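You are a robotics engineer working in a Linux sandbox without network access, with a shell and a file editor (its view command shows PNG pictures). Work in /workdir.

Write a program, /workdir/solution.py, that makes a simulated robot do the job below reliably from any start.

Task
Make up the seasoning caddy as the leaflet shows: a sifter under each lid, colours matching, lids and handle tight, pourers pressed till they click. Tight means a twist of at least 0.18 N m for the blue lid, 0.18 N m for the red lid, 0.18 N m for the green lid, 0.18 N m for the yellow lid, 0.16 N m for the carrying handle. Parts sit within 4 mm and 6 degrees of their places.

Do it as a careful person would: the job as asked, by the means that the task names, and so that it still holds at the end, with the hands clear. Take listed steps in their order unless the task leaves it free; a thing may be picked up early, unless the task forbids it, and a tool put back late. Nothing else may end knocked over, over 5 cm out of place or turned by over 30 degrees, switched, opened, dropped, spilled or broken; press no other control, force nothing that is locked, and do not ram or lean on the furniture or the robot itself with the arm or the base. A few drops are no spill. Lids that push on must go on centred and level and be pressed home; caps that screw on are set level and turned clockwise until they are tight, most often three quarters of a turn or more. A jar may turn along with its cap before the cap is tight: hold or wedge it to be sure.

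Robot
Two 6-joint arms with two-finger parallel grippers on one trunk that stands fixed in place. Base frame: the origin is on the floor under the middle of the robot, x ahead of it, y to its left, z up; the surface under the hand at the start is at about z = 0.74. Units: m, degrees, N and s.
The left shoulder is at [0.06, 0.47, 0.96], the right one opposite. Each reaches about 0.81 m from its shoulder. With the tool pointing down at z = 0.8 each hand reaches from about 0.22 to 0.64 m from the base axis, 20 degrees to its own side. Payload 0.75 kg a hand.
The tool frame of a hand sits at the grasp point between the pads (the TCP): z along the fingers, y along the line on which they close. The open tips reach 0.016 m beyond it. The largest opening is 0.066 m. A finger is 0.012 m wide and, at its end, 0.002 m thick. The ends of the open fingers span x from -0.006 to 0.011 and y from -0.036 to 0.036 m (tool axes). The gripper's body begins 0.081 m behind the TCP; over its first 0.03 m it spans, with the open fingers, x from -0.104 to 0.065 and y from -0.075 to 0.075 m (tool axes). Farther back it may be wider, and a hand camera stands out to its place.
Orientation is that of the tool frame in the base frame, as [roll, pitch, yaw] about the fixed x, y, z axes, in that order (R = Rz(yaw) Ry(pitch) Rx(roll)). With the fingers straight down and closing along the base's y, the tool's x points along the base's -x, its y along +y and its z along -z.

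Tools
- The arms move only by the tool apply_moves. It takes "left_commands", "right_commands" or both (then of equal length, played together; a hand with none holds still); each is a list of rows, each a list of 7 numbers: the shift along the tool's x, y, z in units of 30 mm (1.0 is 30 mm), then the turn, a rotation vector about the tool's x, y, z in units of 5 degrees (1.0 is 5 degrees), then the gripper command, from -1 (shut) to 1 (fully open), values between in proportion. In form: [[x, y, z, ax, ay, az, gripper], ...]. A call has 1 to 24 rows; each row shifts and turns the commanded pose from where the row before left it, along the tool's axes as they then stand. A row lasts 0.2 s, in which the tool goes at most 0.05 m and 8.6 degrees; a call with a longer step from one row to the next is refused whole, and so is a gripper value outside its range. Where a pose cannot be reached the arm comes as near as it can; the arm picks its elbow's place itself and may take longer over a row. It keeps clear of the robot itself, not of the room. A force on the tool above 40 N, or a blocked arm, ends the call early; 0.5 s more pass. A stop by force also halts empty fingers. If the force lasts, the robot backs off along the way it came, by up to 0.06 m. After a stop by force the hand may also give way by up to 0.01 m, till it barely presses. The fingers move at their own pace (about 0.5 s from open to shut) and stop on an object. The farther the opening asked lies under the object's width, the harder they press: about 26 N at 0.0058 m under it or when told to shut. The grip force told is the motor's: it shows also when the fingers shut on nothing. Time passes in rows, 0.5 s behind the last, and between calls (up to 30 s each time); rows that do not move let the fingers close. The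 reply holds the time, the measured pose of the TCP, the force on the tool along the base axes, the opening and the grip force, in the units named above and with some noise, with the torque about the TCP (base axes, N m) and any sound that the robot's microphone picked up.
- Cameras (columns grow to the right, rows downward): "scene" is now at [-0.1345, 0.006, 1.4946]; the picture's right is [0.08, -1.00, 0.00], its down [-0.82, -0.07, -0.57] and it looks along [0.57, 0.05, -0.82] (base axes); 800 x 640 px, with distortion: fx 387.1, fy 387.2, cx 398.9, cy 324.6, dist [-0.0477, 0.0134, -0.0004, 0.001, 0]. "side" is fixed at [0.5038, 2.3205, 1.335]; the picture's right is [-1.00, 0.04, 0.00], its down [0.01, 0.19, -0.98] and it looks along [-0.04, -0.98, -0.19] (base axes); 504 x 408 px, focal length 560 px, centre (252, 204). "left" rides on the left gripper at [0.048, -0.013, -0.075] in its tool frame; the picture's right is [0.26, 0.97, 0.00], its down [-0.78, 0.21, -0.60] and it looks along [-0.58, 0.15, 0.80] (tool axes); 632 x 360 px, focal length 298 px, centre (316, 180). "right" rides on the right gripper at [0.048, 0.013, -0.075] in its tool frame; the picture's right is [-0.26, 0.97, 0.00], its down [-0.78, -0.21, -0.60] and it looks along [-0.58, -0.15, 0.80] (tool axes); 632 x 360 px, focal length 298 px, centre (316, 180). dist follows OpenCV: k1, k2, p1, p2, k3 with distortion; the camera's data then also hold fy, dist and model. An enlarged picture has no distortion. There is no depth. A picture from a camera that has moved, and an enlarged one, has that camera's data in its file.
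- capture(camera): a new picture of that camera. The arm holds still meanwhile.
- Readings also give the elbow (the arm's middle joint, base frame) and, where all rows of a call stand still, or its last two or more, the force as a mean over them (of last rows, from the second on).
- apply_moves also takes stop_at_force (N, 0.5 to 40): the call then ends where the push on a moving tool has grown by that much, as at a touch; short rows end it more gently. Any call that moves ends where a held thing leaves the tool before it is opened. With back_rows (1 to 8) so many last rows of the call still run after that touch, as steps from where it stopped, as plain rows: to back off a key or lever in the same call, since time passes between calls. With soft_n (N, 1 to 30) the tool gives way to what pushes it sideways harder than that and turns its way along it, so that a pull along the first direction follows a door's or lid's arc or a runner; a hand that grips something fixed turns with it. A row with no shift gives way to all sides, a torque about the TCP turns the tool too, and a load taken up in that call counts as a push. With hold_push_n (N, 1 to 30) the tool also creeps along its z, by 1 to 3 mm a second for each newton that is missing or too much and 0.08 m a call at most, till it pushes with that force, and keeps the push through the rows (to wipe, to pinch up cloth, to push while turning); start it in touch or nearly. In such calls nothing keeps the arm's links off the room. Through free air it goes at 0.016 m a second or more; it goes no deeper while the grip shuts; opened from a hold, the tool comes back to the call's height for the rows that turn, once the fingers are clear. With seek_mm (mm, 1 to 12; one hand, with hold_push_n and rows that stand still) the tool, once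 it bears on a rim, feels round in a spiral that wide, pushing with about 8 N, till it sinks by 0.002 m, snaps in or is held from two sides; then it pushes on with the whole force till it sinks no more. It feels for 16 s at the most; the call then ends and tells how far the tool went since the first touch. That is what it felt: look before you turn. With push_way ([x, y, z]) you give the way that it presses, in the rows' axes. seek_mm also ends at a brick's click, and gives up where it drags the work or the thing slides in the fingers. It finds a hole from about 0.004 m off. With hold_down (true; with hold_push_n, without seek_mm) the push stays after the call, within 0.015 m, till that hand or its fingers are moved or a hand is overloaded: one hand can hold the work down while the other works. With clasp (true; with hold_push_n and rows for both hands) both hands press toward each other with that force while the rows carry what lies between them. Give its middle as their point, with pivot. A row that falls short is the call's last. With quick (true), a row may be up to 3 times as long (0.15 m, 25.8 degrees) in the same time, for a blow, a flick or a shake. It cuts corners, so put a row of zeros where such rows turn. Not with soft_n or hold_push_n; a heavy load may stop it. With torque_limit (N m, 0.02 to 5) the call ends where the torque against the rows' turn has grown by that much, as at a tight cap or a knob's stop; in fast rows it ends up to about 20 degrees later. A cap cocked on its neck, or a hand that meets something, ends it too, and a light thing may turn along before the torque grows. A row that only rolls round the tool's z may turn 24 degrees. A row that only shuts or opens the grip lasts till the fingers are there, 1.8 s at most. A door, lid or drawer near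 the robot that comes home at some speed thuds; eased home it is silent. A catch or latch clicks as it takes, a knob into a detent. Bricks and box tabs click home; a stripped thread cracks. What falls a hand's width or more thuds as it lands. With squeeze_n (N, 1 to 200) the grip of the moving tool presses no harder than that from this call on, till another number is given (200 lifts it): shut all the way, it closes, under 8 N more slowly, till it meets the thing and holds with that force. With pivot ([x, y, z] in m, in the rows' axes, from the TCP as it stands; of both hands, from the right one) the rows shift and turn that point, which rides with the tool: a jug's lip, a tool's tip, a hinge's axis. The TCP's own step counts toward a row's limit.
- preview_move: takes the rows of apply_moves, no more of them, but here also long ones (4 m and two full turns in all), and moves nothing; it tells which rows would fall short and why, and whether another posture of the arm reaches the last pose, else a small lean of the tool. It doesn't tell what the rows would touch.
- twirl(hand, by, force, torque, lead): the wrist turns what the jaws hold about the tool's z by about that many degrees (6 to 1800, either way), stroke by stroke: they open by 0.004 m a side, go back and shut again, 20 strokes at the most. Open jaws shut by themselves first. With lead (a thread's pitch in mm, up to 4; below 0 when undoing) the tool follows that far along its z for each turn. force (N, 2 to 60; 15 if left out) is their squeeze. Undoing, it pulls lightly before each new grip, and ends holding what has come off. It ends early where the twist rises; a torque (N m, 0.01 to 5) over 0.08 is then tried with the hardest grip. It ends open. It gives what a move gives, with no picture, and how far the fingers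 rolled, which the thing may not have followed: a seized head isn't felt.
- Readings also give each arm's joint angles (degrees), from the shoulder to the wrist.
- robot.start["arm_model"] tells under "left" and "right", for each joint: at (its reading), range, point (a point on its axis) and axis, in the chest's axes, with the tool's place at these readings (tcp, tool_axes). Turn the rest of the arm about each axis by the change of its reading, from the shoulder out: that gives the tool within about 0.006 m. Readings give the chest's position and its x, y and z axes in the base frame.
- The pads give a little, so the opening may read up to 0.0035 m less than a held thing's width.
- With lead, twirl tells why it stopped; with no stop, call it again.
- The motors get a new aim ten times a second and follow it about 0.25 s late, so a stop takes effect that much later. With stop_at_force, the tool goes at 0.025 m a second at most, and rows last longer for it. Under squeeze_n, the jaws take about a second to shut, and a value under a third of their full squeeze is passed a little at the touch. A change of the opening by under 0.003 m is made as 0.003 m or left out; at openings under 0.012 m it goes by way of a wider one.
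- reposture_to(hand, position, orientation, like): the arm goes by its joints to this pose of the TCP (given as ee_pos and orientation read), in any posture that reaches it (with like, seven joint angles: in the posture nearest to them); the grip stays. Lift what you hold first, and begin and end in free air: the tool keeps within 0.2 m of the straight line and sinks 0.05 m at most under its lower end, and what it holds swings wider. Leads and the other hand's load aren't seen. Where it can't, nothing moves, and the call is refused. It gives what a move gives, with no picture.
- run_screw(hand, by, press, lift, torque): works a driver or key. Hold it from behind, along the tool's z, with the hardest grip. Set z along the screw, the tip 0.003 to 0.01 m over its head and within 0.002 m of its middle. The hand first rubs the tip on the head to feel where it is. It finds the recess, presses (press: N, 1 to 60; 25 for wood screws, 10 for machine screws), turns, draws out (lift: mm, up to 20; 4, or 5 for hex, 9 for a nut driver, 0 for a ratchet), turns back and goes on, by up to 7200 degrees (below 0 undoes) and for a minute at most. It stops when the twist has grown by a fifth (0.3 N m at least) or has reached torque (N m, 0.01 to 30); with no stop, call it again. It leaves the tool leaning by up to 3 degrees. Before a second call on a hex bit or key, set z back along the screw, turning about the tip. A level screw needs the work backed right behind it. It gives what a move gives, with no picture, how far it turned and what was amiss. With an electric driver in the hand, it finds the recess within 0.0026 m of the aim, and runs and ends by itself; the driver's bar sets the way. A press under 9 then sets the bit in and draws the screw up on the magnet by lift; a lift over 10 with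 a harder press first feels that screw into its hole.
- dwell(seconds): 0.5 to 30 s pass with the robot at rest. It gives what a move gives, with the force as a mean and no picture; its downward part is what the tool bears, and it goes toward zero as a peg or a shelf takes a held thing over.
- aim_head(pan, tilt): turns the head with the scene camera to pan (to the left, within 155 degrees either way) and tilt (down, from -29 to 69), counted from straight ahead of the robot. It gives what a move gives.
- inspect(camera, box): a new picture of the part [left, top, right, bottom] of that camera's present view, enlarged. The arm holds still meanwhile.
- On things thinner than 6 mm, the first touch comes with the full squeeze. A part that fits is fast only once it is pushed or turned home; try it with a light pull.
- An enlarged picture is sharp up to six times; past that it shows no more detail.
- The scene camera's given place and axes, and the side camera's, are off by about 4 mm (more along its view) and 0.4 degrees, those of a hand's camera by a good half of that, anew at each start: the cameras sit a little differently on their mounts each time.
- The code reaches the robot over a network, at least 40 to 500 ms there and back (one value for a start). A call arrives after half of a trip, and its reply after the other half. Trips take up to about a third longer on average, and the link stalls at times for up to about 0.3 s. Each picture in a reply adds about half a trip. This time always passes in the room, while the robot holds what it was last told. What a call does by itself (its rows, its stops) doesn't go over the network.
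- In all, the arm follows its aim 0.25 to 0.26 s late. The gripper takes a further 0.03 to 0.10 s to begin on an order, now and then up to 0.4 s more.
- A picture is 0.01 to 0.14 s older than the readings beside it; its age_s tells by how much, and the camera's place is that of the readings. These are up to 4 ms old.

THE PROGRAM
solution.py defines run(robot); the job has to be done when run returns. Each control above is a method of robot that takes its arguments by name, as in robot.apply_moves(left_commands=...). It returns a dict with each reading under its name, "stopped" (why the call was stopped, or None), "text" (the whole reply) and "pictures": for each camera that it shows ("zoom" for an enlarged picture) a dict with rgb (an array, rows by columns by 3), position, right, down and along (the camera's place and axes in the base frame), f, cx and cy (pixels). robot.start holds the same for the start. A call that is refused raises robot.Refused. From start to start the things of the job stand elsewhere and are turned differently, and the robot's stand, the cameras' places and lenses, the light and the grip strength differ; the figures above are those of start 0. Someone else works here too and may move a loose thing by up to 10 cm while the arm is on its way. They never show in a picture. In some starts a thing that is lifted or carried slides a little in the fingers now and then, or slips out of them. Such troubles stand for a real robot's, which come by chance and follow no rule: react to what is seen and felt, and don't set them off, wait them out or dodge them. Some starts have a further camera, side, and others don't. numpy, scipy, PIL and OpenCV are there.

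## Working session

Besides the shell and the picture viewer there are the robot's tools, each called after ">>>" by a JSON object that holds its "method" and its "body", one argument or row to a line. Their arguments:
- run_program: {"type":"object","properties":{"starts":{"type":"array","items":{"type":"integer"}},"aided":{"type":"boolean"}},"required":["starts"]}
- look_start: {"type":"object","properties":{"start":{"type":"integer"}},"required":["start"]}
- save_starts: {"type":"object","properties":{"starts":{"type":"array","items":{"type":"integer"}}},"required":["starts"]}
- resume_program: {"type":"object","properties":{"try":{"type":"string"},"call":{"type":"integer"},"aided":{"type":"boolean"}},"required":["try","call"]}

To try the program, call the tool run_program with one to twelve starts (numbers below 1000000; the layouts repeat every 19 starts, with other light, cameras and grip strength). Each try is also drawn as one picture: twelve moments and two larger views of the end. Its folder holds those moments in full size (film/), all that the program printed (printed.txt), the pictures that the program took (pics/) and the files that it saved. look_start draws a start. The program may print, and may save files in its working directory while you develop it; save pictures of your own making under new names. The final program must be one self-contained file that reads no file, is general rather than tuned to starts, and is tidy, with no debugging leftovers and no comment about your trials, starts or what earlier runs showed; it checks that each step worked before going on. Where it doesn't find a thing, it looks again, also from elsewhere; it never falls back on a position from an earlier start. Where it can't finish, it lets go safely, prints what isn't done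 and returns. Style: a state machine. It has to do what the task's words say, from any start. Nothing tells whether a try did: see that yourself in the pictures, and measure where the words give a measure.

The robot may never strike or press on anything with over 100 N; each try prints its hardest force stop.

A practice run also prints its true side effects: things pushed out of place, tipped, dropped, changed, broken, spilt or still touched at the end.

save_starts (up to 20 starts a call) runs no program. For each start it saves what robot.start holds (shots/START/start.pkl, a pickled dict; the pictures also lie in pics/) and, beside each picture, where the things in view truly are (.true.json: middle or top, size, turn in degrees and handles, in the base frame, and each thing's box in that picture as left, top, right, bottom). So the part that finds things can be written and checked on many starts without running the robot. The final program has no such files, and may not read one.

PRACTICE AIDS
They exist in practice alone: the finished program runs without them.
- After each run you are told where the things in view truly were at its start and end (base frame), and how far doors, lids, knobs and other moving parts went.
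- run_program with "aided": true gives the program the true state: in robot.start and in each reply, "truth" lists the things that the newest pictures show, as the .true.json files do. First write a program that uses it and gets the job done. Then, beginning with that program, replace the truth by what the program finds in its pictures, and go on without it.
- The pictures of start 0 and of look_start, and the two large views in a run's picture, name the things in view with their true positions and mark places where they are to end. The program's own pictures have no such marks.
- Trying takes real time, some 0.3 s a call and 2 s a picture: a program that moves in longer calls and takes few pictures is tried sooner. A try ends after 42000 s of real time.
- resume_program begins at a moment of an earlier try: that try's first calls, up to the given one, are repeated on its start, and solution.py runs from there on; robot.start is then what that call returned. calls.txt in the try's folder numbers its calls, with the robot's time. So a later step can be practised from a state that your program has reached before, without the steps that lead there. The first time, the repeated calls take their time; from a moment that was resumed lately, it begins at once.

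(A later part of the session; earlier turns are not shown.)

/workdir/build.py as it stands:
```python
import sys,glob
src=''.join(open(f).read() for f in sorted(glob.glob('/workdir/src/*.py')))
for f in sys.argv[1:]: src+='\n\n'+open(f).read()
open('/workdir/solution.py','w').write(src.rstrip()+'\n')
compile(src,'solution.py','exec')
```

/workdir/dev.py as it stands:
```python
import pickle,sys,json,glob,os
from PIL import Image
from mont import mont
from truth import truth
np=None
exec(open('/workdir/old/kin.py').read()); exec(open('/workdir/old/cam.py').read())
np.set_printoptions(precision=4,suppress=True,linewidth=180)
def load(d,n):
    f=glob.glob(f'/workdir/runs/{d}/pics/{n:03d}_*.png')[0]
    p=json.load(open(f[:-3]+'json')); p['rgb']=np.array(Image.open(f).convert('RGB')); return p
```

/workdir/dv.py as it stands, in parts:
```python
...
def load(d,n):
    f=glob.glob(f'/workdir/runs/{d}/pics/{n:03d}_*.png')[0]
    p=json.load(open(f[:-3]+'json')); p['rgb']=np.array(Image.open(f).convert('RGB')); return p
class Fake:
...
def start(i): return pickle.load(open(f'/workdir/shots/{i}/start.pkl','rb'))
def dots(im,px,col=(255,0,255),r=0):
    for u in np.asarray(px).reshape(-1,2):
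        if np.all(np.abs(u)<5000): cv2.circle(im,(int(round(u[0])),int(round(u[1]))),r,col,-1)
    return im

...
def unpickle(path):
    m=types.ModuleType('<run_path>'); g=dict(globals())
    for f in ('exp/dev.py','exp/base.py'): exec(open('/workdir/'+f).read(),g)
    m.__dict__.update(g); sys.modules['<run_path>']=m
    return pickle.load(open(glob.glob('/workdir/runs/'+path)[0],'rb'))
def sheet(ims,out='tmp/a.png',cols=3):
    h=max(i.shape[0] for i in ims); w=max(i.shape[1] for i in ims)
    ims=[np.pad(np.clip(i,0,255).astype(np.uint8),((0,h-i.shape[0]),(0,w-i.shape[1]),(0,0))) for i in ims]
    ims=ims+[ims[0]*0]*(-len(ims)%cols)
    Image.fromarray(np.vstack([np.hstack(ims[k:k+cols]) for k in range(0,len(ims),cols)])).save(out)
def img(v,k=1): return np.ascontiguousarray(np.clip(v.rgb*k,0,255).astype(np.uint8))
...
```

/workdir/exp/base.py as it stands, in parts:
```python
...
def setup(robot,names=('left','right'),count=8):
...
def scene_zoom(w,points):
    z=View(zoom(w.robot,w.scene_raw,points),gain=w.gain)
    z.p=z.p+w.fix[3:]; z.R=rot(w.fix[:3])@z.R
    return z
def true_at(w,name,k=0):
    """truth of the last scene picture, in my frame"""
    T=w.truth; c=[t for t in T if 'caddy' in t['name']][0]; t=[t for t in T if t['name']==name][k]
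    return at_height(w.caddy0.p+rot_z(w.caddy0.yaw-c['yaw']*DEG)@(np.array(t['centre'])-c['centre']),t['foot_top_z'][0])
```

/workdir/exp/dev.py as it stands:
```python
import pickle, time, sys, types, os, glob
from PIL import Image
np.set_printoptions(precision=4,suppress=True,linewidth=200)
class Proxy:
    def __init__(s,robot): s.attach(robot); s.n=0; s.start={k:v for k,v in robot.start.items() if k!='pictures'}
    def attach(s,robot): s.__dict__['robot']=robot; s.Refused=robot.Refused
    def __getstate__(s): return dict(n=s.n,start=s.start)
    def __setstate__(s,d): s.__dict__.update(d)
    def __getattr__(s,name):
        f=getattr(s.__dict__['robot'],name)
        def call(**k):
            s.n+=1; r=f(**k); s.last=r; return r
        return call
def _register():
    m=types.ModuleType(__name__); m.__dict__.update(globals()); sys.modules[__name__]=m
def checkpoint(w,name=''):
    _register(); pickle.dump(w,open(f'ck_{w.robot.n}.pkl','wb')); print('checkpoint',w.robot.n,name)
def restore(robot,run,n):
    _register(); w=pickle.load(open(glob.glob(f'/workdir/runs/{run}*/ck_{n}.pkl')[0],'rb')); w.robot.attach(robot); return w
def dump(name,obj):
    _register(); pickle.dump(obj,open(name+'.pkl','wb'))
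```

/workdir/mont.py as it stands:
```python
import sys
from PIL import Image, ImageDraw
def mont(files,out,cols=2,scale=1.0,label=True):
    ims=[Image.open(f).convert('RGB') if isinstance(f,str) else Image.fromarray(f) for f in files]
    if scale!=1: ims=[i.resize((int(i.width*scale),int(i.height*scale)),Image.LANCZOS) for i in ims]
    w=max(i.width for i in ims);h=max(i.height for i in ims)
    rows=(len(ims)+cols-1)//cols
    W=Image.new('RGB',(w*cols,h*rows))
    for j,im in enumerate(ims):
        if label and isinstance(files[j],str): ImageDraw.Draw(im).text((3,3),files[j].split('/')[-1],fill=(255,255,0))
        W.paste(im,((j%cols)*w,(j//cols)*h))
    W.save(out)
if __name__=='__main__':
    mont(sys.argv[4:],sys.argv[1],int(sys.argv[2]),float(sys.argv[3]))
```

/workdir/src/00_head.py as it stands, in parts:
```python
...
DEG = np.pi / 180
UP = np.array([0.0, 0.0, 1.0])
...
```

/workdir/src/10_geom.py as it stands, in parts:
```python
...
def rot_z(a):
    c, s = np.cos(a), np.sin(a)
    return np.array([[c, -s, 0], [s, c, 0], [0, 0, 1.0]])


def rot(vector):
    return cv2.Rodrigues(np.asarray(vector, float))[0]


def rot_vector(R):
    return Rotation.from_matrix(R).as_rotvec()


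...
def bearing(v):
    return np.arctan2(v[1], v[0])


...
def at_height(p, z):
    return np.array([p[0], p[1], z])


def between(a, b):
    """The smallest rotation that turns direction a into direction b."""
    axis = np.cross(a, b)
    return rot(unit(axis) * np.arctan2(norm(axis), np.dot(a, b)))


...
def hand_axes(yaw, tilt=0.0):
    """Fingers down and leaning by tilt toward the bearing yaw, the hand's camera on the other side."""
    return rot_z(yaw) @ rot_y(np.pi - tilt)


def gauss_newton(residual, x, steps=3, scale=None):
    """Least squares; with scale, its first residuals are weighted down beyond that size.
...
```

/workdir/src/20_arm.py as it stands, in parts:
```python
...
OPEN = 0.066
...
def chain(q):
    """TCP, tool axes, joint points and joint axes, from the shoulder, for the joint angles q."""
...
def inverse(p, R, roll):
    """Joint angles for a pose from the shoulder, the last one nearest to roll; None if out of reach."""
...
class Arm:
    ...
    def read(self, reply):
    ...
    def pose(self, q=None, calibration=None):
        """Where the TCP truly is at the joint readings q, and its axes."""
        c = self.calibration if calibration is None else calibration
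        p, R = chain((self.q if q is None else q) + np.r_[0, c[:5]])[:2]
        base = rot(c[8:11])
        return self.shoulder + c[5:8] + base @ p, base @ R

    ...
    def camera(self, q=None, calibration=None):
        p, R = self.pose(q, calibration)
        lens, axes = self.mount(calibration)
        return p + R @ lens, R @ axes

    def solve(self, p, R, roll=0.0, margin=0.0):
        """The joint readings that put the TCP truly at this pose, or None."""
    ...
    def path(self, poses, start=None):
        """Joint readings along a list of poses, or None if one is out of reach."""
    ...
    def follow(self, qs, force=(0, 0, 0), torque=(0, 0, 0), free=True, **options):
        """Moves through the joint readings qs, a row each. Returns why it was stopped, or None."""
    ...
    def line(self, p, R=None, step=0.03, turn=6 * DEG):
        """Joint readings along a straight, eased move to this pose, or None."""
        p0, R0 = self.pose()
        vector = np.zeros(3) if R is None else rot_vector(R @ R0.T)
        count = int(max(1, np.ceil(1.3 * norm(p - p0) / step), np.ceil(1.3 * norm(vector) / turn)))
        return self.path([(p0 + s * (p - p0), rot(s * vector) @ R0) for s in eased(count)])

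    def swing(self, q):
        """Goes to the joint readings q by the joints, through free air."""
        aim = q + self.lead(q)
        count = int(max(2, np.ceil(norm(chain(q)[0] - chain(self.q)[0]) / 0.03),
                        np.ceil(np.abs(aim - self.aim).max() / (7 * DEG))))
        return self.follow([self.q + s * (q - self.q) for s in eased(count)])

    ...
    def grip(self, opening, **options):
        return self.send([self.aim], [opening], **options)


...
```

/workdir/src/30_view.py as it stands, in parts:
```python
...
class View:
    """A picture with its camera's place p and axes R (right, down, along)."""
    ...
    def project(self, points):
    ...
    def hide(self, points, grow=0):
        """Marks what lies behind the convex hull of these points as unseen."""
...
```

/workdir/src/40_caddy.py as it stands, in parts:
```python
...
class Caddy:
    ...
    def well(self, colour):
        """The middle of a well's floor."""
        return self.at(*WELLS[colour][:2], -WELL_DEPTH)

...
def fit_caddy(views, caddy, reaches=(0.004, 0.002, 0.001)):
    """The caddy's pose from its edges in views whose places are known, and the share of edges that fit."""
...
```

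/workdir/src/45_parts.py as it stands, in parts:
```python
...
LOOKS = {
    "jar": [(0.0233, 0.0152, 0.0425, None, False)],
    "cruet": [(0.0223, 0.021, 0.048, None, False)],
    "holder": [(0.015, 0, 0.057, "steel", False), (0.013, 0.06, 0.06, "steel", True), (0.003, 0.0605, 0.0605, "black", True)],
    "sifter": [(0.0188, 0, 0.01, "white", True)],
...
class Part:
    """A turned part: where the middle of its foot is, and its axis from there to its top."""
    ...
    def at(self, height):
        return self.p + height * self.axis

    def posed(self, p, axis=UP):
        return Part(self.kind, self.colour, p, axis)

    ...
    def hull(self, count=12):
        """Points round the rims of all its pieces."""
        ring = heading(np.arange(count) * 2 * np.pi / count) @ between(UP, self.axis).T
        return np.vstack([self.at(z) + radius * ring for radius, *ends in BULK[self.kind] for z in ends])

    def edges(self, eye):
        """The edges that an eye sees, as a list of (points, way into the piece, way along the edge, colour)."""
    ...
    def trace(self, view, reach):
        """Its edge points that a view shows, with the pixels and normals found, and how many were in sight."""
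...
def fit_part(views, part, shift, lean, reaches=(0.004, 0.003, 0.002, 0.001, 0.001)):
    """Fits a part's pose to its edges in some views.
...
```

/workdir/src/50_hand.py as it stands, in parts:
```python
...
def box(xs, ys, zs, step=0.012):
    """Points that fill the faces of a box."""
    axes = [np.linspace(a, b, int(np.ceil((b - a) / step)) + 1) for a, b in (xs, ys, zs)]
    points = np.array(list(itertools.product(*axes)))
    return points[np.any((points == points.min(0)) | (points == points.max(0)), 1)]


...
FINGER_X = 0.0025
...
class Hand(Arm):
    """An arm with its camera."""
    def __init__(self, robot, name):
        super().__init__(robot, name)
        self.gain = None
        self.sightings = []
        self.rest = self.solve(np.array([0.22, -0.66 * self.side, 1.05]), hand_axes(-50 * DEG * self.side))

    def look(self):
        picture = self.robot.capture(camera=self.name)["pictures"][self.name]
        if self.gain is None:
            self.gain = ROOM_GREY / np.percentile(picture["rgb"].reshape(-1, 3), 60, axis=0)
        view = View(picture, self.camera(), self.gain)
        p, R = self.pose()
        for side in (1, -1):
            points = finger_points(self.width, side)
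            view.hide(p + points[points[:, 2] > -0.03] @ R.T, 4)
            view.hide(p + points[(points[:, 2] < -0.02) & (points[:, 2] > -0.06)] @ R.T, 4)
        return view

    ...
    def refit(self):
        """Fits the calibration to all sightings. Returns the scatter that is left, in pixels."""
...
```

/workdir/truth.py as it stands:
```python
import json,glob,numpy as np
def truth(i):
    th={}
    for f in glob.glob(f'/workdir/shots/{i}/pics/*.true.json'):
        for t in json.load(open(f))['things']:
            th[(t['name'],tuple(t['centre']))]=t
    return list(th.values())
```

View /workdir/tmp/a.png

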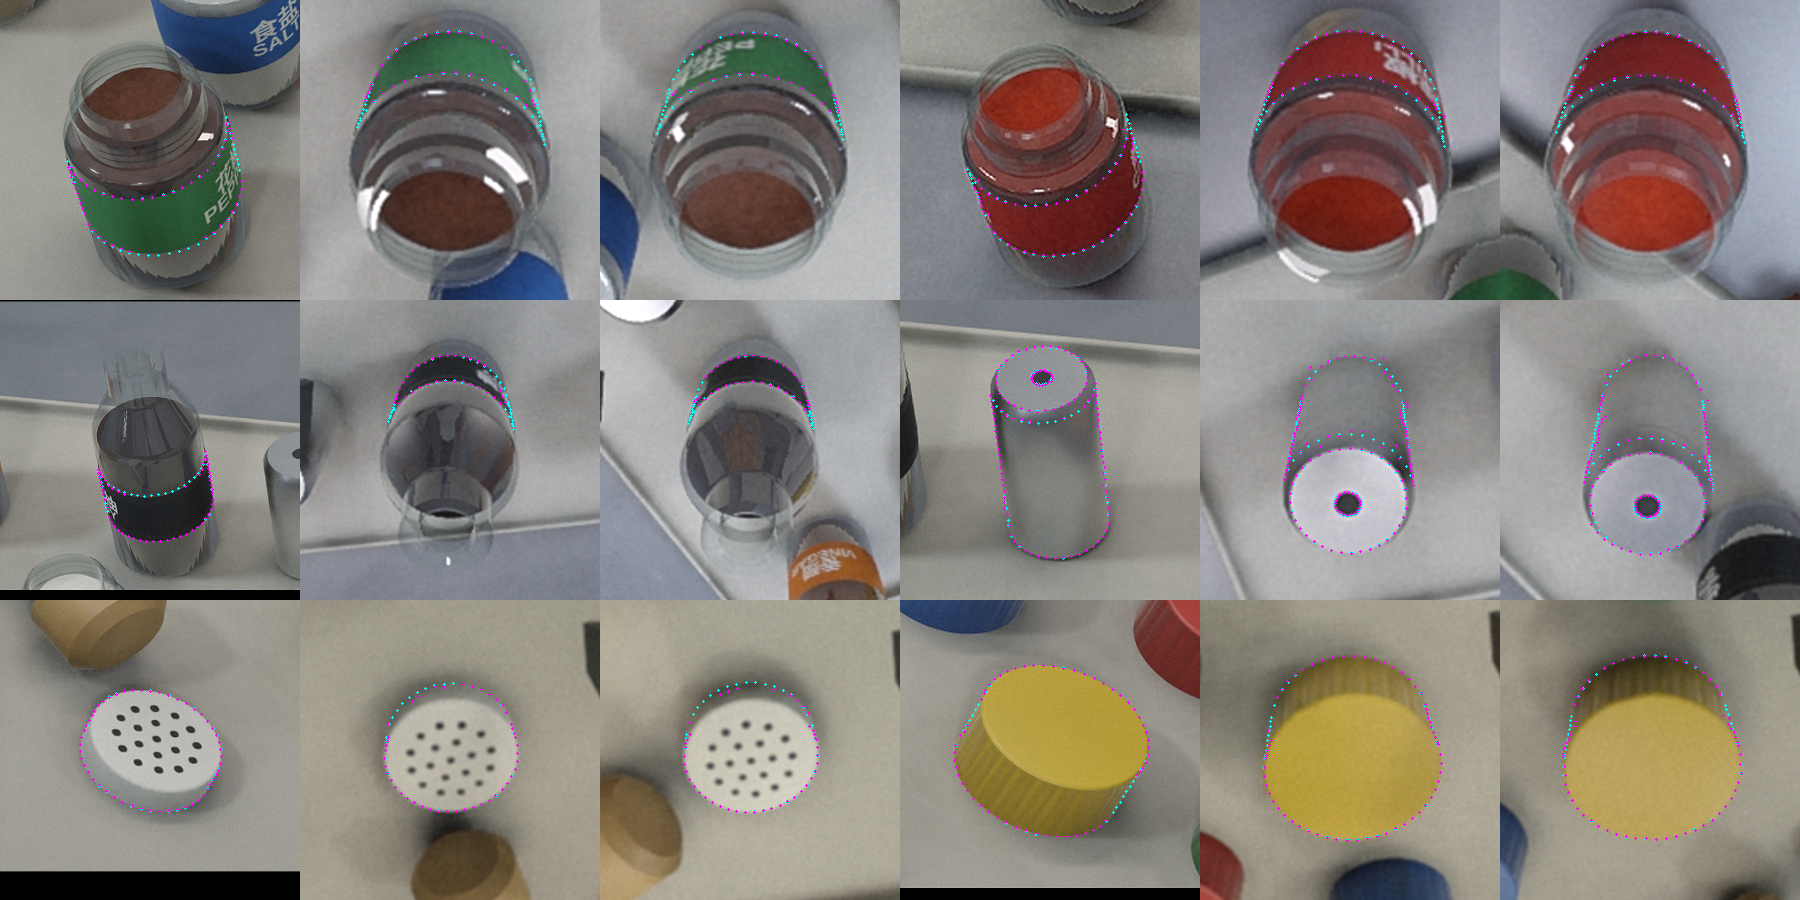

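```bash
cd /workdir; cat > tmp/t.py <<'E'
import sys; sys.path.insert(0,'/workdir')
from dv import *
L=pickle.load(open('runs/004_start8/log.pkl','rb'))
for h in ('left','right'):
    a=Hand(Fake(start(8)),h); D=[]
    for x in L[2:]:
        if x[0]!=h: continue
        a.read(x[1]); v=View(x[2]); D.append((a.q.copy(),v.p,v.R))
    def res(x):
        out=[]
        for q,p,R in D:
            tp,tR=chain(q)[:2]; tp=tp+a.shoulder
            out+=[*((tp+tR@(a.lens+x[9:12])+x[:3]-p)*1e3),*(rot_vector(rot(x[3:6])@tR@a.lens_axes@rot(x[6:9])@R.T)/DEG)]
        return np.array(out),x*0.1
    x,_=gauss_newton(res,np.zeros(12)); r=res(x)[0].reshape(-1,6); print(x[:3]*1e3,x[3:9]/DEG,x[9:]*1e3,r.std(0))
print({k:v for k,v in L[2][2].items() if k!='rgb'})
E
python3 tmp/t.py
```

```text
[-0.7231  0.7325  0.37  ] [-0.0291 -0.0258  0.0663 -0.0352  0.0107 -0.0528] [ 0.0251 -0.0738  0.1755] [0.1175 0.1327 0.127  0.0272 0.0245 0.0305]
[-1.3378  0.3601 -0.0056] [-0.0455 -0.0162  0.0563 -0.0408 -0.0018  0.0128] [0.0343 0.0457 0.0656] [0.1336 0.1315 0.1419 0.025  0.0259 0.0341]
{'position': array([0.4029, 0.2181, 0.9923]), 'right': array([ 0.4427,  0.652 , -0.6156]), 'down': array([ 0.8824, -0.1949,  0.4283]), 'along': array([ 0.1593, -0.7327, -0.6616]), 'f': 298.3, 'cx': 316.0, 'cy': 180.0, 'age_s': 0.041}
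```

```bash
cd /workdir; cat > tmp/t.py <<'E'
import sys; sys.path.insert(0,'/workdir')
from dv import *
V=unpickle('014*/views.pkl'); w=unpickle('014*/ck_43.pkl'); M=sys.modules['<run_path>']
def qpic(a,pic,roll):
    v=View(pic); R=v.R@a.lens_axes.T; return inverse(v.p-R@a.lens-a.shoulder,R,roll)
for h in ('left','right'):
    a=w.hands[h]; fs=sorted(glob.glob(f'runs/014_start0/pics/*_{h}.json'))[1:]
    pics=[load('014_start0',int(os.path.basename(f)[:3])) for f in fs]
    S=[]
    for (q,v,e),pic in zip(a.sightings,pics):
        q2=qpic(a,pic,q[5]); print(((q2-q)/DEG).round(2),((chain(q2)[0]-chain(q)[0])*1e3).round(1),pic['age_s']); S.append((q2,v,e))
    a.sightings=S; print(a.refit(),a.calibration[:5]/DEG,a.calibration[5:8]*1e3,a.calibration[8:11]/DEG,a.calibration[11:14]*1e3,a.calibration[14:]/DEG)
    names=[k for k in V if not k.startswith(('z ','tray','hand0','hand1','hand2'))]; names=names[:14] if h=='left' else names[14:]
    for n,pic in zip(names,pics[8:]): V[n].p,V[n].R=a.camera(qpic(a,pic,0))
for n,kind,col in (('pepper jar','jar','green'),('chilli jar','jar','red'),('soy cruet','cruet','black'),('toothpick holder','holder','steel'),('sifter','sifter','white'),('yellow lid','lid','yellow')):
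    p=M.true_at(w,n); vs=[V.get('z '+n,V['trayL']),V[n+' 0'],V[n+' 1.2']]; out=[]
    for v in vs:
        f,sh,cnt=fit_part([v],Part(kind,col,p),np.diag([.005,.005,.005]),np.eye(3)*.001); out.append(f'{((f.p-p)*1e3).round(1)} {sh:.2f} {cnt}')
    f,sh,cnt=fit_part(vs[1:],Part(kind,col,p),np.diag([.005,.005,.005]),np.eye(3)*.001)
    print(n,*out,'both',((f.p-p)*1e3).round(1),round(sh,2))
E
python3 tmp/t.py
```

```text
[ 0.08  0.2  -0.3   0.04  0.16 -0.18] [ 1.2 -0.4  0.2] 0.022
[ 0.11  0.14 -0.22 -0.07  0.17  0.14] [ 0.8 -0.3  0.2] 0.032
[ 0.08  0.24 -0.34  0.    0.14  0.2 ] [ 0.9 -0.7 -0.1] 0.021
[ 0.08  0.28 -0.56 -0.2   0.36  0.01] [ 0.6 -0.7  0.4] 0.035
[ 0.05  0.19 -0.38 -0.06  0.32  0.02] [ 0.5 -0.2  0.3] 0.042
[ 0.11  0.6  -1.21 -0.16  0.71  0.26] [ 1.5 -0.6  0.3] 0.049
[ 0.08  0.24 -0.42 -0.09  0.3   0.14] [ 0.8 -0.2  0.1] 0.029
[ 0.03  0.12 -0.23  0.01  0.17 -0.1 ] [ 0.7 -0.2  0.2] 0.03
0.20905464177255126 [ 0.0965 -0.0401 -0.7767 -0.7455  0.5639] [-12.6887  -1.5049  -1.6428] [-0.0253 -0.1848  0.6017] [-3.8997 -0.64    2.8344] [-0.3456  0.0921  0.0898]
[-0.1   0.31 -0.28  0.09  0.1   0.  ] [ 1.3  0.4 -0.3] 0.04
[-0.16  0.33 -0.51  0.13  0.15 -0.14] [ 1.8  0.6 -0.2] 0.05
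[-0.16  0.14 -0.17  0.12 -0.06 -0.18] [ 1.2  0.2 -0.3] 0.031
[-0.14  0.25 -0.37  0.09  0.1  -0.12] [ 1.2  0.4 -0.6] 0.024
[-0.1   0.26 -0.43  0.11  0.19 -0.02] [ 0.9  0.3 -0.4] 0.034
[-0.09  0.08 -0.19  0.04 -0.11 -0.05] [1.  0.6 0.5] 0.031
[-0.17  0.09 -0.1   0.27 -0.06 -0.21] [ 1.1  0.  -0.2] 0.047
[-0.13  0.27 -0.43  0.17  0.22 -0.03] [ 1.1  0.2 -0.2] 0.041
0.2731832914228338 [-0.4102  0.2192  1.5836  1.3005 -1.0973] [ 2.0041 -5.1344  0.0164] [ 0.151   0.3395 -0.0394] [ 0.0825  0.032  -2.6909] [ 0.084  -0.0866 -0.0722]
pepper jar [ 0.4  1.9 -1.8] 0.68 46 [-0.8 -1.1 -1.9] 0.58 35 [-2.   1.4 -0.7] 0.55 33 both [-2.5 -0.   3. ] 0.54
chilli jar [ 1.4  1.9 -4.3] 0.74 50 [-1.3 -2.  -0.2] 0.52 31 [-1.2  0.8 -1. ] 0.63 38 both [-2.3 -0.8  3.4] 0.59
soy cruet [-1.3  1.7  0.8] 0.65 44 [-1.9  1.   1.2] 0.53 32 [-2.   2.1  0.7] 0.62 37 both [-2.4  1.4  3.1] 0.58
toothpick holder [ 0.9  2.2 -3. ] 0.90 121 [-1.7  0.9 -0.6] 0.88 115 [-2.4  1.3  0.8] 0.88 115 both [-2.4  1.2  1. ] 0.87
sifter [ 5.6 -1.7 -5.8] 1.00 52 [ 3.4  1.  -2.9] 0.85 44 [ 2.1  1.2 -2.4] 0.73 38 both [ 2.1  0.6 -1.6] 0.72
yellow lid [ 3.4 -0.  -2.1] 0.81 55 [ 3.2  0.8 -2. ] 0.90 61 [ 2.9  0.9 -1.2] 0.82 56 both [ 2.9  0.9 -1.4] 0.88
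```

```bash
cd /workdir; python3 - <<'E'
s=open('src/50_hand.py').read()
s=s.replace('''        self.sightings = []
''','''        self.sightings = []
        self.held = None
        self.picture_offset = self.pose_in(robot.start["pictures"][name])[0] - chain(self.q)[0]
''')
s=s.replace('''    def look(self):
        picture = self.robot.capture(camera=self.name)["pictures"][self.name]
''','''    def pose_in(self, picture):
        """The tool's pose from the shoulder, as the motors told it when the picture was taken."""
        view = View(picture)
        R = view.R @ self.lens_axes.T
        return view.p - R @ self.lens - self.shoulder, R

    def look(self):
        picture = self.robot.capture(camera=self.name)["pictures"][self.name]
        p, R = self.pose_in(picture)
        q = inverse(p - self.picture_offset, R, self.q[5])
        self.q = self.q if q is None else q
''')
s+='''
    def take(self, part):
        """Notes that the fingers hold this part, as it stands now."""
        p, R = self.pose()
        self.held = part.posed((part.p - p) @ R, part.axis @ R)

    def carried(self, pose=None):
        """The held part, where it is with the tool at this pose."""
        p, R = pose or self.pose()
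        return self.held.posed(p + R @ self.held.p, R @ self.held.axis)

    def placing(self, foot, near, axis=UP):
        """The tool pose nearest to the axes `near` that puts the held part's foot there, along this axis."""
        R = between(near @ self.held.axis, axis) @ near
        return foot - R @ self.held.p, R
'''
open('src/50_hand.py','w').write(s)
s=open('src/45_parts.py').read()
s=s.replace("0.0152, 0.0425","0.0175, 0.045").replace("0.021, 0.048","0.0235, 0.0505").replace("(0.013, 0.06, 0.06,","(0.013, 0.0605, 0.0605,").replace("0.0605, 0.0605, \"black\"","0.061, 0.061, \"black\"")
open('src/45_parts.py','w').write(s)
s=open('exp/dev.py').read()
s=s.replace("s.start={k:v for k,v in robot.start.items() if k!='pictures'}","s.start=dict(robot.start)").replace("start=s.start)","start={k:v for k,v in s.start.items() if k!='pictures'})")
open('exp/dev.py','w').write(s)
E
cat > exp/prim.py <<'E'
SHOTS=[]
def shot(tag,v,*parts): SHOTS.append((tag,v,parts)); dump('shots',SHOTS)
def go(a,p,R,**k): return a.follow(a.line(p,R),**k)
def over(a,p,R,z=.94):
    go(a,at_height(a.pose()[0],max(z,a.pose()[0][2])),None); a.swing(a.solve(at_height(p,z),R,0)); go(a,p,R)
def truth_now(w,*names):
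    T=w.robot.capture(camera='scene')['truth']
    for t in T:
        if any(n in t['name'] for n in names): print('   truth',t['name'],t['centre'],t['yaw'],t['tilt'],{k:v for k,v in t.items() if k not in('name','centre','yaw','tilt','size','box','foot_top_z')})
def pick(w,a,part,h,R,width,hover=.04,zg=.008,squeeze=200):
    G=np.array([FINGER_X,0,zg]); a.opening=min(OPEN,width+.014)
    over(a,part.at(h)-R@G+hover*UP,R)
    v=a.look(); part,sh,n=fit_part([v],part,np.diag([.005,.005,.001]),np.eye(3)*.001); shot('pre',v,part)
    p=part.at(h)-R@G
    go(a,p+.012*UP,R); go(a,p,R); print('at grasp err',((a.pose()[0]-p)*1e3).round(1))
    v=a.look(); part,sh,n=fit_part([v],part,np.diag([.002,.002,.0005]),np.eye(3)*.001); shot('down',v,part)
    a.grip(0,squeeze_n=squeeze); a.take(part); print('grip',a.width,a.grip_force,'held',a.held.p*1e3,a.held.axis)
    go(a,a.pose()[0]+.04*UP,None); inhand(a); 
def inhand(a,v=None):
    v=v or a.look(); R=a.pose()[1]
    f,sh,n=fit_part([v],a.carried(),R*[.002,.002,.001],R*np.array([1,1,.01])*DEG); a.take(f); shot('held',v,f); print('  in hand',a.held.p*1e3,a.held.axis,round(sh,2),n,a.width); return v
def lower(a,foot,R,heights,**k):
    for dz in heights:
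        p,R=a.placing(foot+dz*UP,R); st=go(a,p,R,free=dz>0.001,**k); c=a.carried()
        print('  want %.1f'%(dz*1e3),'foot',((c.p-foot)*1e3).round(1),'axis',(c.axis[:2]/DEG).round(1),'F',a.force,st or '',a.reply.get('sound') or '')
def recaddy(w,a,v,placed=()):
    for part in placed: v.hide(part.hull(),3)
    if a.held: v.hide(a.carried().hull(),3)
    cad,sh=fit_caddy([v],w.caddy); print('  caddy moved',((cad.state-w.caddy.state)*[1e3,1e3,1/DEG]).round(2),round(sh,2)); w.caddy=cad
def release(a,width):
    a.grip(width); a.held=None; go(a,a.pose()[0]+.05*UP,None)
E
cat > exp/e8.py <<'E'
def run(robot):
    w=setup(robot); checkpoint(w,'calibrated'); robot=w.robot
    L,Rr=w.hands['left'],w.hands['right']
    jar=Part('jar','yellow',true_at(w,'cumin jar')); b=bearing(jar.p-L.shoulder)
    pick(w,L,jar,.04,hand_axes(b+.6),.046,hover=.055)
    foot=w.caddy.well('yellow'); R=hand_axes(bearing(foot-L.shoulder))
    over(L,*L.placing(foot+.05*UP,R),z=.96); v=inhand(L); recaddy(w,L,v); foot=w.caddy.well('yellow')
    checkpoint(w,'jar over well')
    lower(L,foot,R,(.03,.022,.017,.012,.006,.0,-.004)); inhand(L); release(L,.056)
    v=L.look(); jar,sh,n=fit_part([v],jar.posed(foot),np.diag([.002,.002,.002]),np.eye(3)*.001); shot('placed',v,jar); print('jar',(jar.p-foot)*1e3,sh)
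    go(L,at_height(L.pose()[0],.95),None); L.swing(L.rest); truth_now(w,'caddy','cumin'); w.jar=jar
    checkpoint(w,'jar in')
    s=Part('sifter','white',true_at(w,'sifter')); b=bearing(s.p-Rr.shoulder)
    pick(w,Rr,s,.006,hand_axes(b+.5),.038,zg=.012)
    R=hand_axes(bearing(foot-Rr.shoulder)); top=foot+.07*UP
    over(Rr,*Rr.placing(top+.03*UP-R[:,0]*-.0,R)); v=inhand(Rr); recaddy(w,Rr,v,[jar]); top=w.caddy.well('yellow')+.07*UP
    checkpoint(w,'sifter over jar')
    lower(Rr,top,R,(.012,.006,.002,-.002,-.006,-.010,-.015)); inhand(Rr); release(Rr,.05); shot('after',Rr.look())
    go(Rr,at_height(Rr.pose()[0],.95),None); Rr.swing(Rr.rest); truth_now(w,'caddy','cumin','sifter')
    shot('scene',scene_zoom(w,top+box((-.04,.04),(-.04,.04),(-.06,.02),1)))
    checkpoint(w,'sifter on')
E
python3 build.py exp/dev.py exp/base.py exp/prim.py exp/e8.py
cat > shw.py <<'E'
from dv import *
S=unpickle(sys.argv[1]+'*/shots.pkl'); sel=eval(sys.argv[2]) if len(sys.argv)>2 else range(len(S)); ims=[]
for k in sel:
    tag,v,parts=S[k]; im=img(v)
    for p in parts:
        for g in p.edges(v.p): dots(im,v.project(g[0]),(0,255,255),1)
        dots(im,p.trace(v,2)[1],(255,0,255),1)
    if im.shape[0]>400: im=cv2.resize(im,None,fx=360/im.shape[0],fy=360/im.shape[0],interpolation=cv2.INTER_AREA)
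    else: im=np.ascontiguousarray(im[:,90:540])
    cv2.putText(im,f'{k} {tag}',(4,14),0,.5,(255,255,0),1); ims.append(im)
sheet(ims,cols=4)
E
```

```text
(no output)
```

>>> {"method": "run_program", "body": {
  "starts": [0],
  "aided": true
}}

```text
start 0: the program ran to its end; ended at 181 s after 102 calls; force stops 0; side effects: none; picture: runs/015_start0/film.png
truly, at the start (base frame, m): bamboo caddy middle [0.448, -0.01, 0.761], turned -170.0 degrees; salt jar middle [0.466, 0.286, 0.779], turned 54.0 degrees; sifter middle [0.468, -0.296, 0.749], turned -125.0 degrees; chilli jar middle [0.309, 0.276, 0.775], turned -66.0 degrees; sifter middle [0.37, -0.37, 0.749], turned 69.0 degrees; pepper jar middle [0.398, 0.29, 0.779], turned -90.0 degrees; sifter middle [0.372, -0.442, 0.749], turned 88.0 degrees; cumin jar middle [0.488, 0.375, 0.779], turned -90.0 degrees; sifter middle [0.328, -0.295, 0.745], turned 90.0 degrees; soy cruet middle [0.555, 0.277, 0.796], turned 126.0 degrees; vinegar cruet middle [0.561, 0.371, 0.796], turned -94.0 degrees; toothpick holder middle [0.555, 0.214, 0.774], turned -81.0 degrees; blue lid middle [0.592, -0.358, 0.755], turned -87.0 degrees; red lid middle [0.573, -0.435, 0.755], turned -90.0 degrees; green lid middle [0.488, -0.435, 0.755], turned -90.0 degrees; yellow lid middle [0.515, -0.372, 0.755], turned 86.0 degrees
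truly, at the end (base frame, m): bamboo caddy middle [0.448, -0.01, 0.761], turned -170.0 degrees; salt jar middle [0.466, 0.286, 0.779], turned 54.0 degrees; sifter middle [0.337, 0.008, 0.821], turned -107.0 degrees; chilli jar middle [0.309, 0.276, 0.775], turned -66.0 degrees; sifter middle [0.37, -0.37, 0.749], turned 69.0 degrees; pepper jar middle [0.398, 0.29, 0.779], turned -90.0 degrees; sifter middle [0.372, -0.442, 0.749], turned 88.0 degrees; cumin jar middle [0.337, 0.009, 0.787], turned -170.0 degrees; sifter middle [0.328, -0.295, 0.745], turned 90.0 degrees; soy cruet middle [0.555, 0.277, 0.796], turned 126.0 degrees; vinegar cruet middle [0.561, 0.371, 0.796], turned -94.0 degrees; toothpick holder middle [0.555, 0.214, 0.774], turned -81.0 degrees; blue lid middle [0.592, -0.358, 0.755], turned -87.0 degrees; red lid middle [0.573, -0.435, 0.755], turned -90.0 degrees; green lid middle [0.488, -0.435, 0.755], turned -90.0 degrees; yellow lid middle [0.515, -0.372, 0.755], turned 86.0 degrees
 0.036   0.0445]
right 8 scatter 0.28 [-0.385   0.2034  1.6088  1.2297 -1.1923] [ 2.1014 -4.4172  0.4899] [ 0.1232  0.3096 -0.1403] [-0.1727 -0.325  -2.3917] [ 0.1287 -0.0605 -0.0504]
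checkpoint 43 calibrated
at grasp err [0.7 0.1 0.3]
grip 0.0448 25.9 held [ 3.1536 -0.7881 47.6316] [ 0.0015 -0.0009 -1.    ]
  in hand [ 3.2883  0.4801 46.7426] [ 0.0064 -0.0044 -1.    ] 0.86 38 0.0448
  in hand [ 3.3726  0.4098 46.1513] [ 0.007  -0.0021 -1.    ] 0.91 40 0.0448
  caddy moved [0.33 0.16 0.01] 1.0
checkpoint 57 jar over well
  want 30.0 foot [ 0.2 -0.7 30.9] axis [-0.1  0.1] F [ 2.4 -2.3  2.6]  
  want 22.0 foot [ 0.8  0.3 22. ] axis [-0.1 -0.2] F [ 1.2 -1.2  2.9]  
  want 17.0 foot [ 0.1 -0.4 16.9] axis [ 0. -0.] F [ 0.7 -1.8  3.5]  
  want 12.0 foot [-0.1 -0.5 12.6] axis [ 0.1 -0. ] F [ 1.3 -1.9  2.3]  
  want 6.0 foot [-0.4 -0.1  6.6] axis [0.1 0. ] F [ 1.4 -2.2  2.8]  
  want 0.0 foot [ 0.2 -0.4  3.3] axis [0.  0.2] F [-0.3 -0.8  9.3]  
  want -4.0 foot [ 0.5 -1.   3.2] axis [-0.1  0.3] F [ 2.3 -3.8 12.6]  
  in hand [ 3.4463  0.473  45.487 ] [ 0.0106 -0.0045 -0.9999] 0.88 36 0.0448
jar [ 1.1281 -0.5217  2.2457] 0.4375
   truth bamboo caddy [0.448, -0.01, 0.761] -170.0 0 {}
   truth cumin jar [0.336, 0.008, 0.787] -172.0 0 {}
checkpoint 72 jar in
at grasp err [ 0.5 -0.2  0.7]
grip 0.0366 26.5 held [ 2.6504  0.5902 18.2827] [-0.0024 -0.0037 -1.    ]
  in hand [ 2.3795  0.2146 18.2166] [-0.0012  0.0033 -1.    ] 0.67 22 0.0366
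  in hand [ 2.8821 -0.1392 17.9878] [ 0.0003  0.0052 -1.    ] 0.88 29 0.0366
  caddy moved [-0.3  -0.19 -0.01] 1.0
checkpoint 86 sifter over jar
  want 12.0 foot [ 0.1 -0.6 13.5] axis [-0.3 -0.2] F [1.2 1.9 3. ]  
  want 6.0 foot [-0.2 -0.9  6.1] axis [-0.   0.1] F [ -6.  -11.4   0.5]  
  want 2.0 foot [0.1 0.4 2.4] axis [-0.  -0.1] F [-2.1 -3.8  1.4]  
  want -2.0 foot [ 0.2  0.  -1.1] axis [-0.2 -0.2] F [0.1 1.1 2.9]  
  want -6.0 foot [ 0.1 -0.5 -5.6] axis [-0.   0.1] F [ -7.3 -13.5   2.4]  
  want -10.0 foot [ 1.1  0.8 -5.6] axis [-0.3 -0.4] F [ 3.1  8.5 10.5]  
  want -15.0 foot [ 1.4  1.3 -5.6] axis [-0.4 -0.7] F [-1.7 -2.6 12.7]  
  in hand [ 2.9355 -0.1783 18.0184] [-0.0055  0.0086 -0.9999] 0.97 32 0.0366
   truth bamboo caddy [0.448, -0.01, 0.761] -170.0 0 {}
   truth sifter [0.337, 0.008, 0.821] -107.0 0 {}
   truth sifter [0.37, -0.37, 0.749] 69.0 0 {}
   truth sifter [0.372, -0.442, 0.749] 88.0 0 {}
   truth cumin jar [0.337, 0.009, 0.787] -170.0 0 {}
   truth sifter [0.328, -0.295, 0.745] 90.0 0 {}
checkpoint 102 sifter on
```

```bash
cd /workdir; python3 shw.py 015; sed -i 's/^WELL_DEPTH = .*/WELL_DEPTH = 0.013/' src/40_caddy.py
cat > exp/e9.py <<'E'
def run(robot):
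    w=restore(robot,'015',102); robot=w.robot
    L,Rr=w.hands['left'],w.hands['right']; a=Rr
    s=Part('lid','yellow',true_at(w,'yellow lid')); b=bearing(s.p-Rr.shoulder)
    pick(w,Rr,s,.013,hand_axes(b+.9),.047,zg=.008,hover=.045)
    foot=w.caddy.well('yellow'); R=hand_axes(bearing(foot-Rr.shoulder))@rot_z(-80*DEG); top=foot+.074*UP
    over(Rr,*Rr.placing(top+.03*UP,R)); v=inhand(Rr); 
    sf,sh,n=fit_part([v],Part('sifter','white',foot+.064*UP),np.diag([.002,.002,.001]),np.eye(3)*.001); print('sifter',(sf.p-foot)*1e3,sh,n); shot('sifter',v,sf)
    recaddy(w,Rr,v,[w.jar]); top=w.caddy.well('yellow')+.074*UP
    checkpoint(w,'lid over jar')
    lower(Rr,top,R,(.012,.006,.002,-.002,-.006,-.010,-.014,-.018,-.022)); inhand(Rr); truth_now(w,'caddy','cumin','yellow lid')
    checkpoint(w,'lid on jar')
    for k in range(8):
        r=robot.twirl(hand='right',by=90,force=15,torque=.22,lead=3); a.read(r); print(k,r['text'][:400].replace('\n',' | ') if k<1 else (r['stopped'],r['text'].split('\n')[0][:200]),a.pose()[0],a.force,a.torque); truth_now(w,'caddy','cumin','yellow lid')
    shot('end',a.look())
E
python3 build.py exp/dev.py exp/base.py exp/prim.py exp/e9.py
```

```text
(no output)
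```

View /workdir/tmp/a.png

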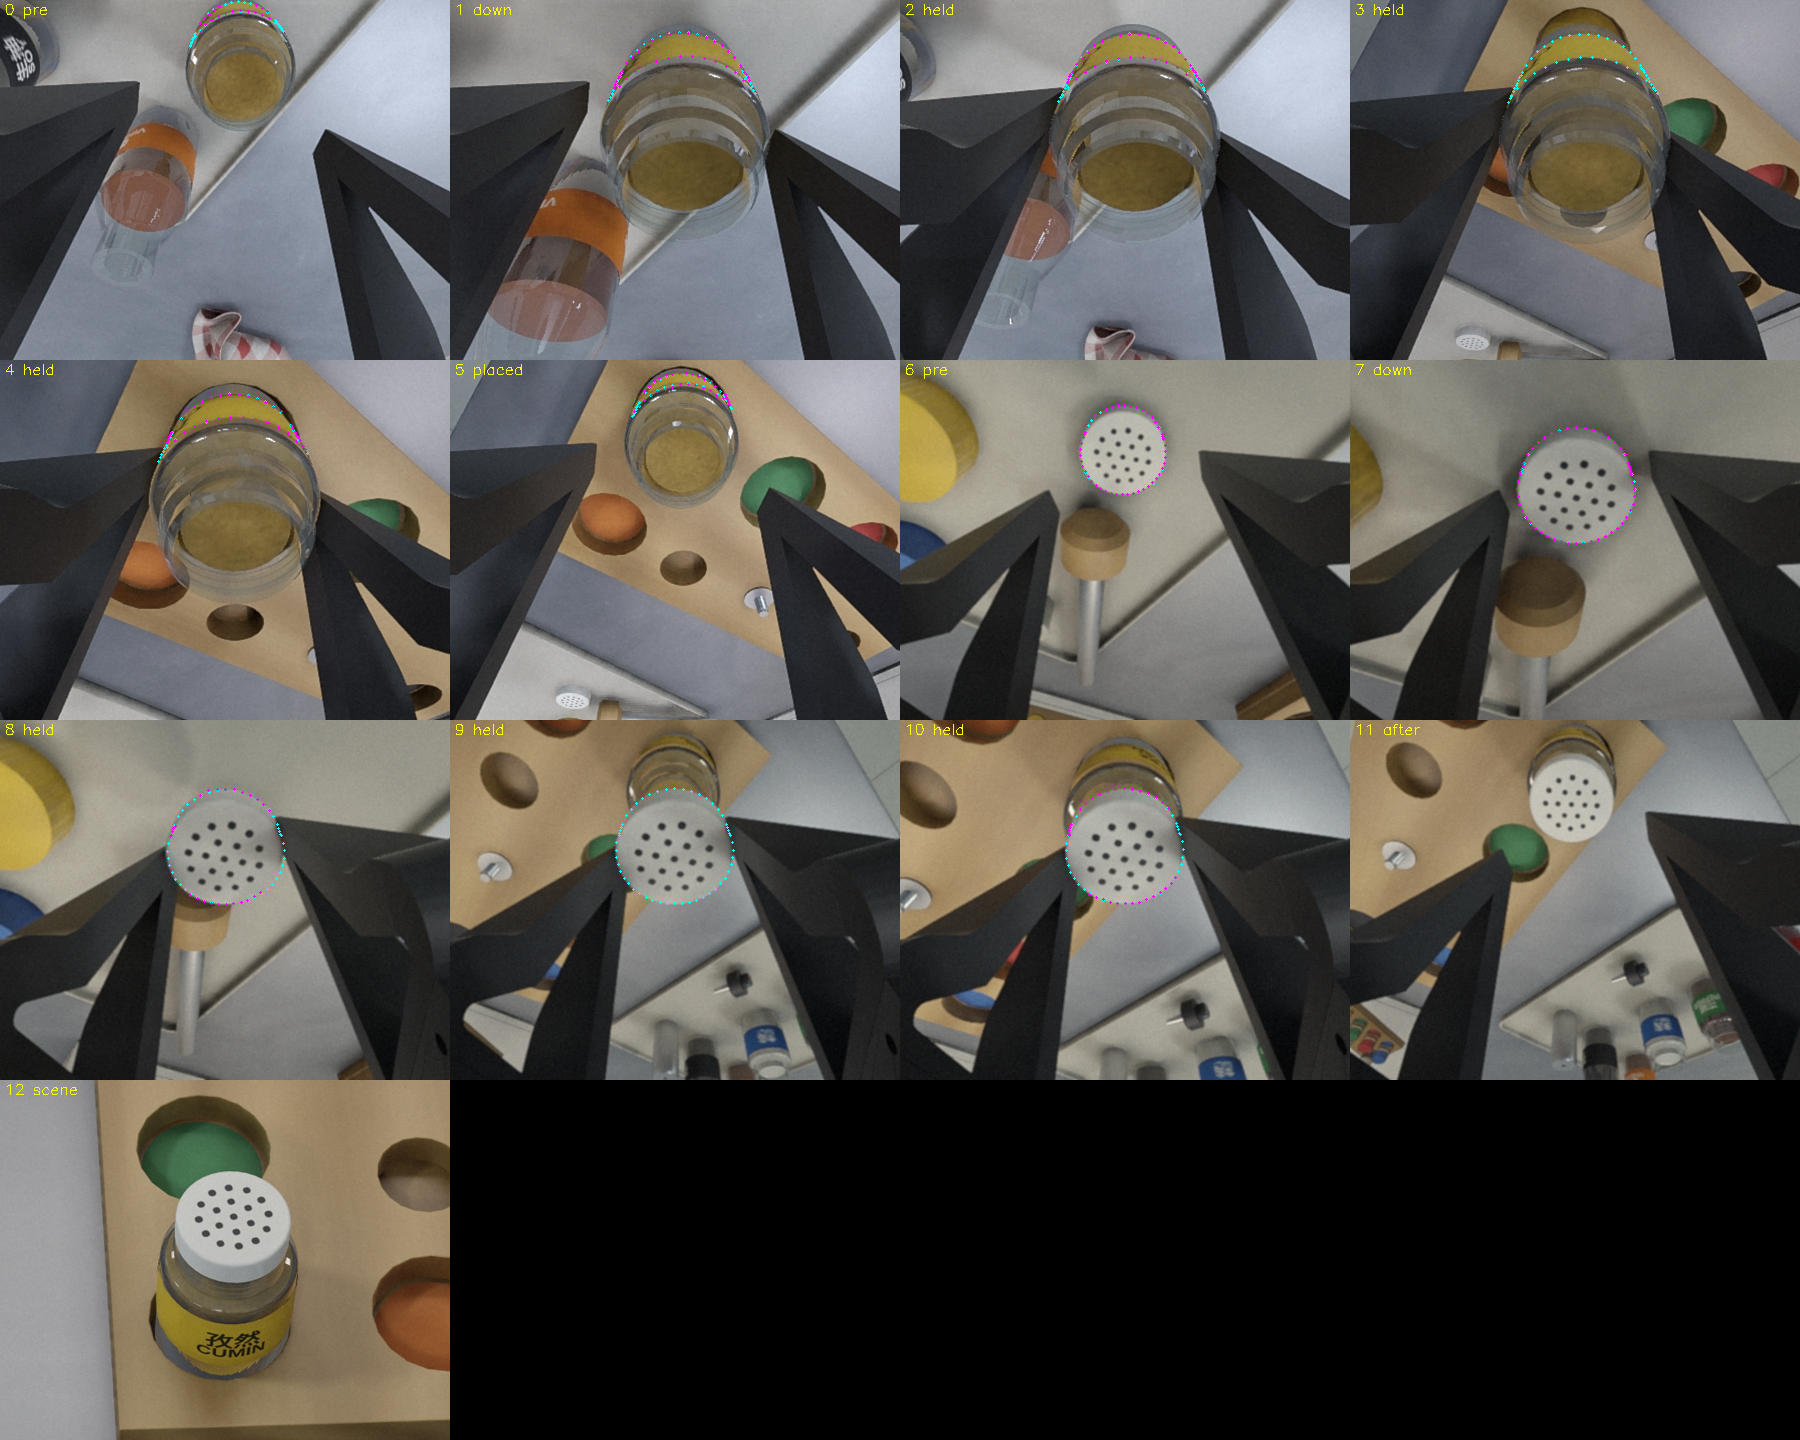

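>>> {"method": "resume_program", "body": {
  "try": "015_start0",
  "call": 102,
  "aided": true
}}

```text
start 0: the program ran to its end; ended at 522 s after 42 calls; force stops 0; side effects: caddy jar3 is still touched; caddy lid3 is still touched; picture: runs/016_start0/film.png
truly, at the start (base frame, m): bamboo caddy middle [0.448, -0.01, 0.761], turned -170.0 degrees; salt jar middle [0.466, 0.286, 0.779], turned 54.0 degrees; sifter middle [0.468, -0.296, 0.749], turned -125.0 degrees; chilli jar middle [0.309, 0.276, 0.775], turned -66.0 degrees; sifter middle [0.37, -0.37, 0.749], turned 69.0 degrees; pepper jar middle [0.398, 0.29, 0.779], turned -90.0 degrees; sifter middle [0.372, -0.442, 0.749], turned 88.0 degrees; cumin jar middle [0.488, 0.375, 0.779], turned -90.0 degrees; sifter middle [0.328, -0.295, 0.745], turned 90.0 degrees; soy cruet middle [0.555, 0.277, 0.796], turned 126.0 degrees; vinegar cruet middle [0.561, 0.371, 0.796], turned -94.0 degrees; toothpick holder middle [0.555, 0.214, 0.774], turned -81.0 degrees; blue lid middle [0.592, -0.358, 0.755], turned -87.0 degrees; red lid middle [0.573, -0.435, 0.755], turned -90.0 degrees; green lid middle [0.488, -0.435, 0.755], turned -90.0 degrees; yellow lid middle [0.515, -0.372, 0.755], turned 86.0 degrees
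truly, at the end (base frame, m): bamboo caddy middle [0.455, -0.011, 0.761], turned -171.0 degrees; salt jar middle [0.466, 0.286, 0.779], turned 54.0 degrees; sifter middle [0.344, 0.009, 0.821], turned 176.0 degrees; chilli jar middle [0.309, 0.276, 0.775], turned -66.0 degrees; sifter middle [0.37, -0.37, 0.749], turned 69.0 degrees; pepper jar middle [0.398, 0.29, 0.779], turned -90.0 degrees; sifter middle [0.372, -0.442, 0.749], turned 88.0 degrees; cumin jar middle [0.344, 0.009, 0.787], turned 108.0 degrees; sifter middle [0.328, -0.295, 0.745], turned 90.0 degrees; soy cruet middle [0.555, 0.277, 0.796], turned 126.0 degrees; vinegar cruet middle [0.561, 0.371, 0.796], turned -94.0 degrees; toothpick holder middle [0.555, 0.214, 0.774], turned -81.0 degrees; blue lid middle [0.592, -0.358, 0.755], turned -87.0 degrees; red lid middle [0.573, -0.435, 0.755], turned -90.0 degrees; green lid middle [0.488, -0.435, 0.755], turned -90.0 degrees; yellow lid middle [0.344, 0.009, 0.823], turned -68.0 degrees
 -0.24] | left_ft_torque: [-0.01, 0.02, 0.0] | left_grip_width: 0.0559 | left_grip_force: 0.1 | left_joint angles: [-50.0, -22.2, 0.0, 114.4, 0.1, 87.1, 0.6] | left_elbow: [0.0232, 0.4249, 1.2601] | right_ee_pos: [0.3354, 0.0169, 0.8193] | right_orientation: [-178.4, 1.2 [0.3312 0.0108 0.822 ] [-2.7 -4.4  2.3] [-0.13 -0.05  0.11]
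   truth bamboo caddy [0.448, -0.01, 0.761] -170.0 0 {}
   truth cumin jar [0.337, 0.011, 0.787] -172.0 0 {}
   truth yellow lid [0.337, 0.011, 0.824] 79.0 0 {}
1 (None, 't: 231.1') [0.3315 0.0112 0.8204] [1.3 2.6 1.9] [-0.04 -0.03  0.07]
   truth bamboo caddy [0.449, -0.009, 0.761] -171.0 0 {}
   truth cumin jar [0.335, 0.012, 0.787] 161.0 0 {}
   truth yellow lid [0.335, 0.012, 0.823] -10.0 0 {}
2 ('the force on the tool changed by as much as was asked; the commanded pose is now the measured one', 't: 270.9') [0.3283 0.009  0.8143] [ 4.5  6.4 -3.1] [ 0.03 -0.09 -0.01]
   truth bamboo caddy [0.449, -0.009, 0.761] -171.0 0 {}
   truth cumin jar [0.337, 0.012, 0.787] 118.0 0 {}
   truth yellow lid [0.337, 0.012, 0.823] -58.0 0 {}
3 ('the arm has no room for the strokes', 't: 327.6') [0.3287 0.0064 0.7878] [3.6 7.9 1.4] [-0.24  0.04 -0.01]
   truth bamboo caddy [0.449, -0.009, 0.761] -171.0 0 {}
   truth cumin jar [0.337, 0.013, 0.787] 117.0 0 {}
   truth yellow lid [0.337, 0.013, 0.823] -59.0 0 {}
4 ('the arm has no room for the strokes', 't: 384.4') [0.3318 0.0088 0.7844] [4.  8.2 1.5] [-0.2  -0.01  0.09]
   truth bamboo caddy [0.449, -0.009, 0.761] -171.0 0 {}
   truth cumin jar [0.338, 0.011, 0.787] 113.0 0 {}
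   truth yellow lid [0.338, 0.011, 0.823] -63.0 0 {}
5 ('the arm has no room for the strokes', 't: 440.1') [0.3364 0.0128 0.8016] [ 6.8 10.9  5.7] [-0.26 -0.05  0.  ]
   truth bamboo caddy [0.451, -0.009, 0.761] -171.0 0 {}
   truth cumin jar [0.34, 0.011, 0.787] 111.0 0 {}
   truth yellow lid [0.34, 0.011, 0.823] -65.0 0 {}
6 ('the force on the tool changed by as much as was asked; the commanded pose is now the measured one', 't: 464.3') [0.3384 0.0103 0.7946] [ 5.9  9.7 -2.2] [ 0.03 -0.09 -0.01]
   truth bamboo caddy [0.451, -0.009, 0.761] -171.0 0 {}
   truth cumin jar [0.34, 0.011, 0.787] 111.0 0 {}
   truth yellow lid [0.34, 0.011, 0.823] -65.0 0 {}
7 ('the arm has no room for the strokes', 't: 520.6') [0.3406 0.0122 0.7964] [3.5 4.4 3.6] [-0.09  0.02  0.09]
   truth bamboo caddy [0.455, -0.011, 0.761] -171.0 0 {}
   truth cumin jar [0.344, 0.009, 0.787] 108.0 0 {}
   truth yellow lid [0.344, 0.009, 0.823] -68.0 0 {}
```

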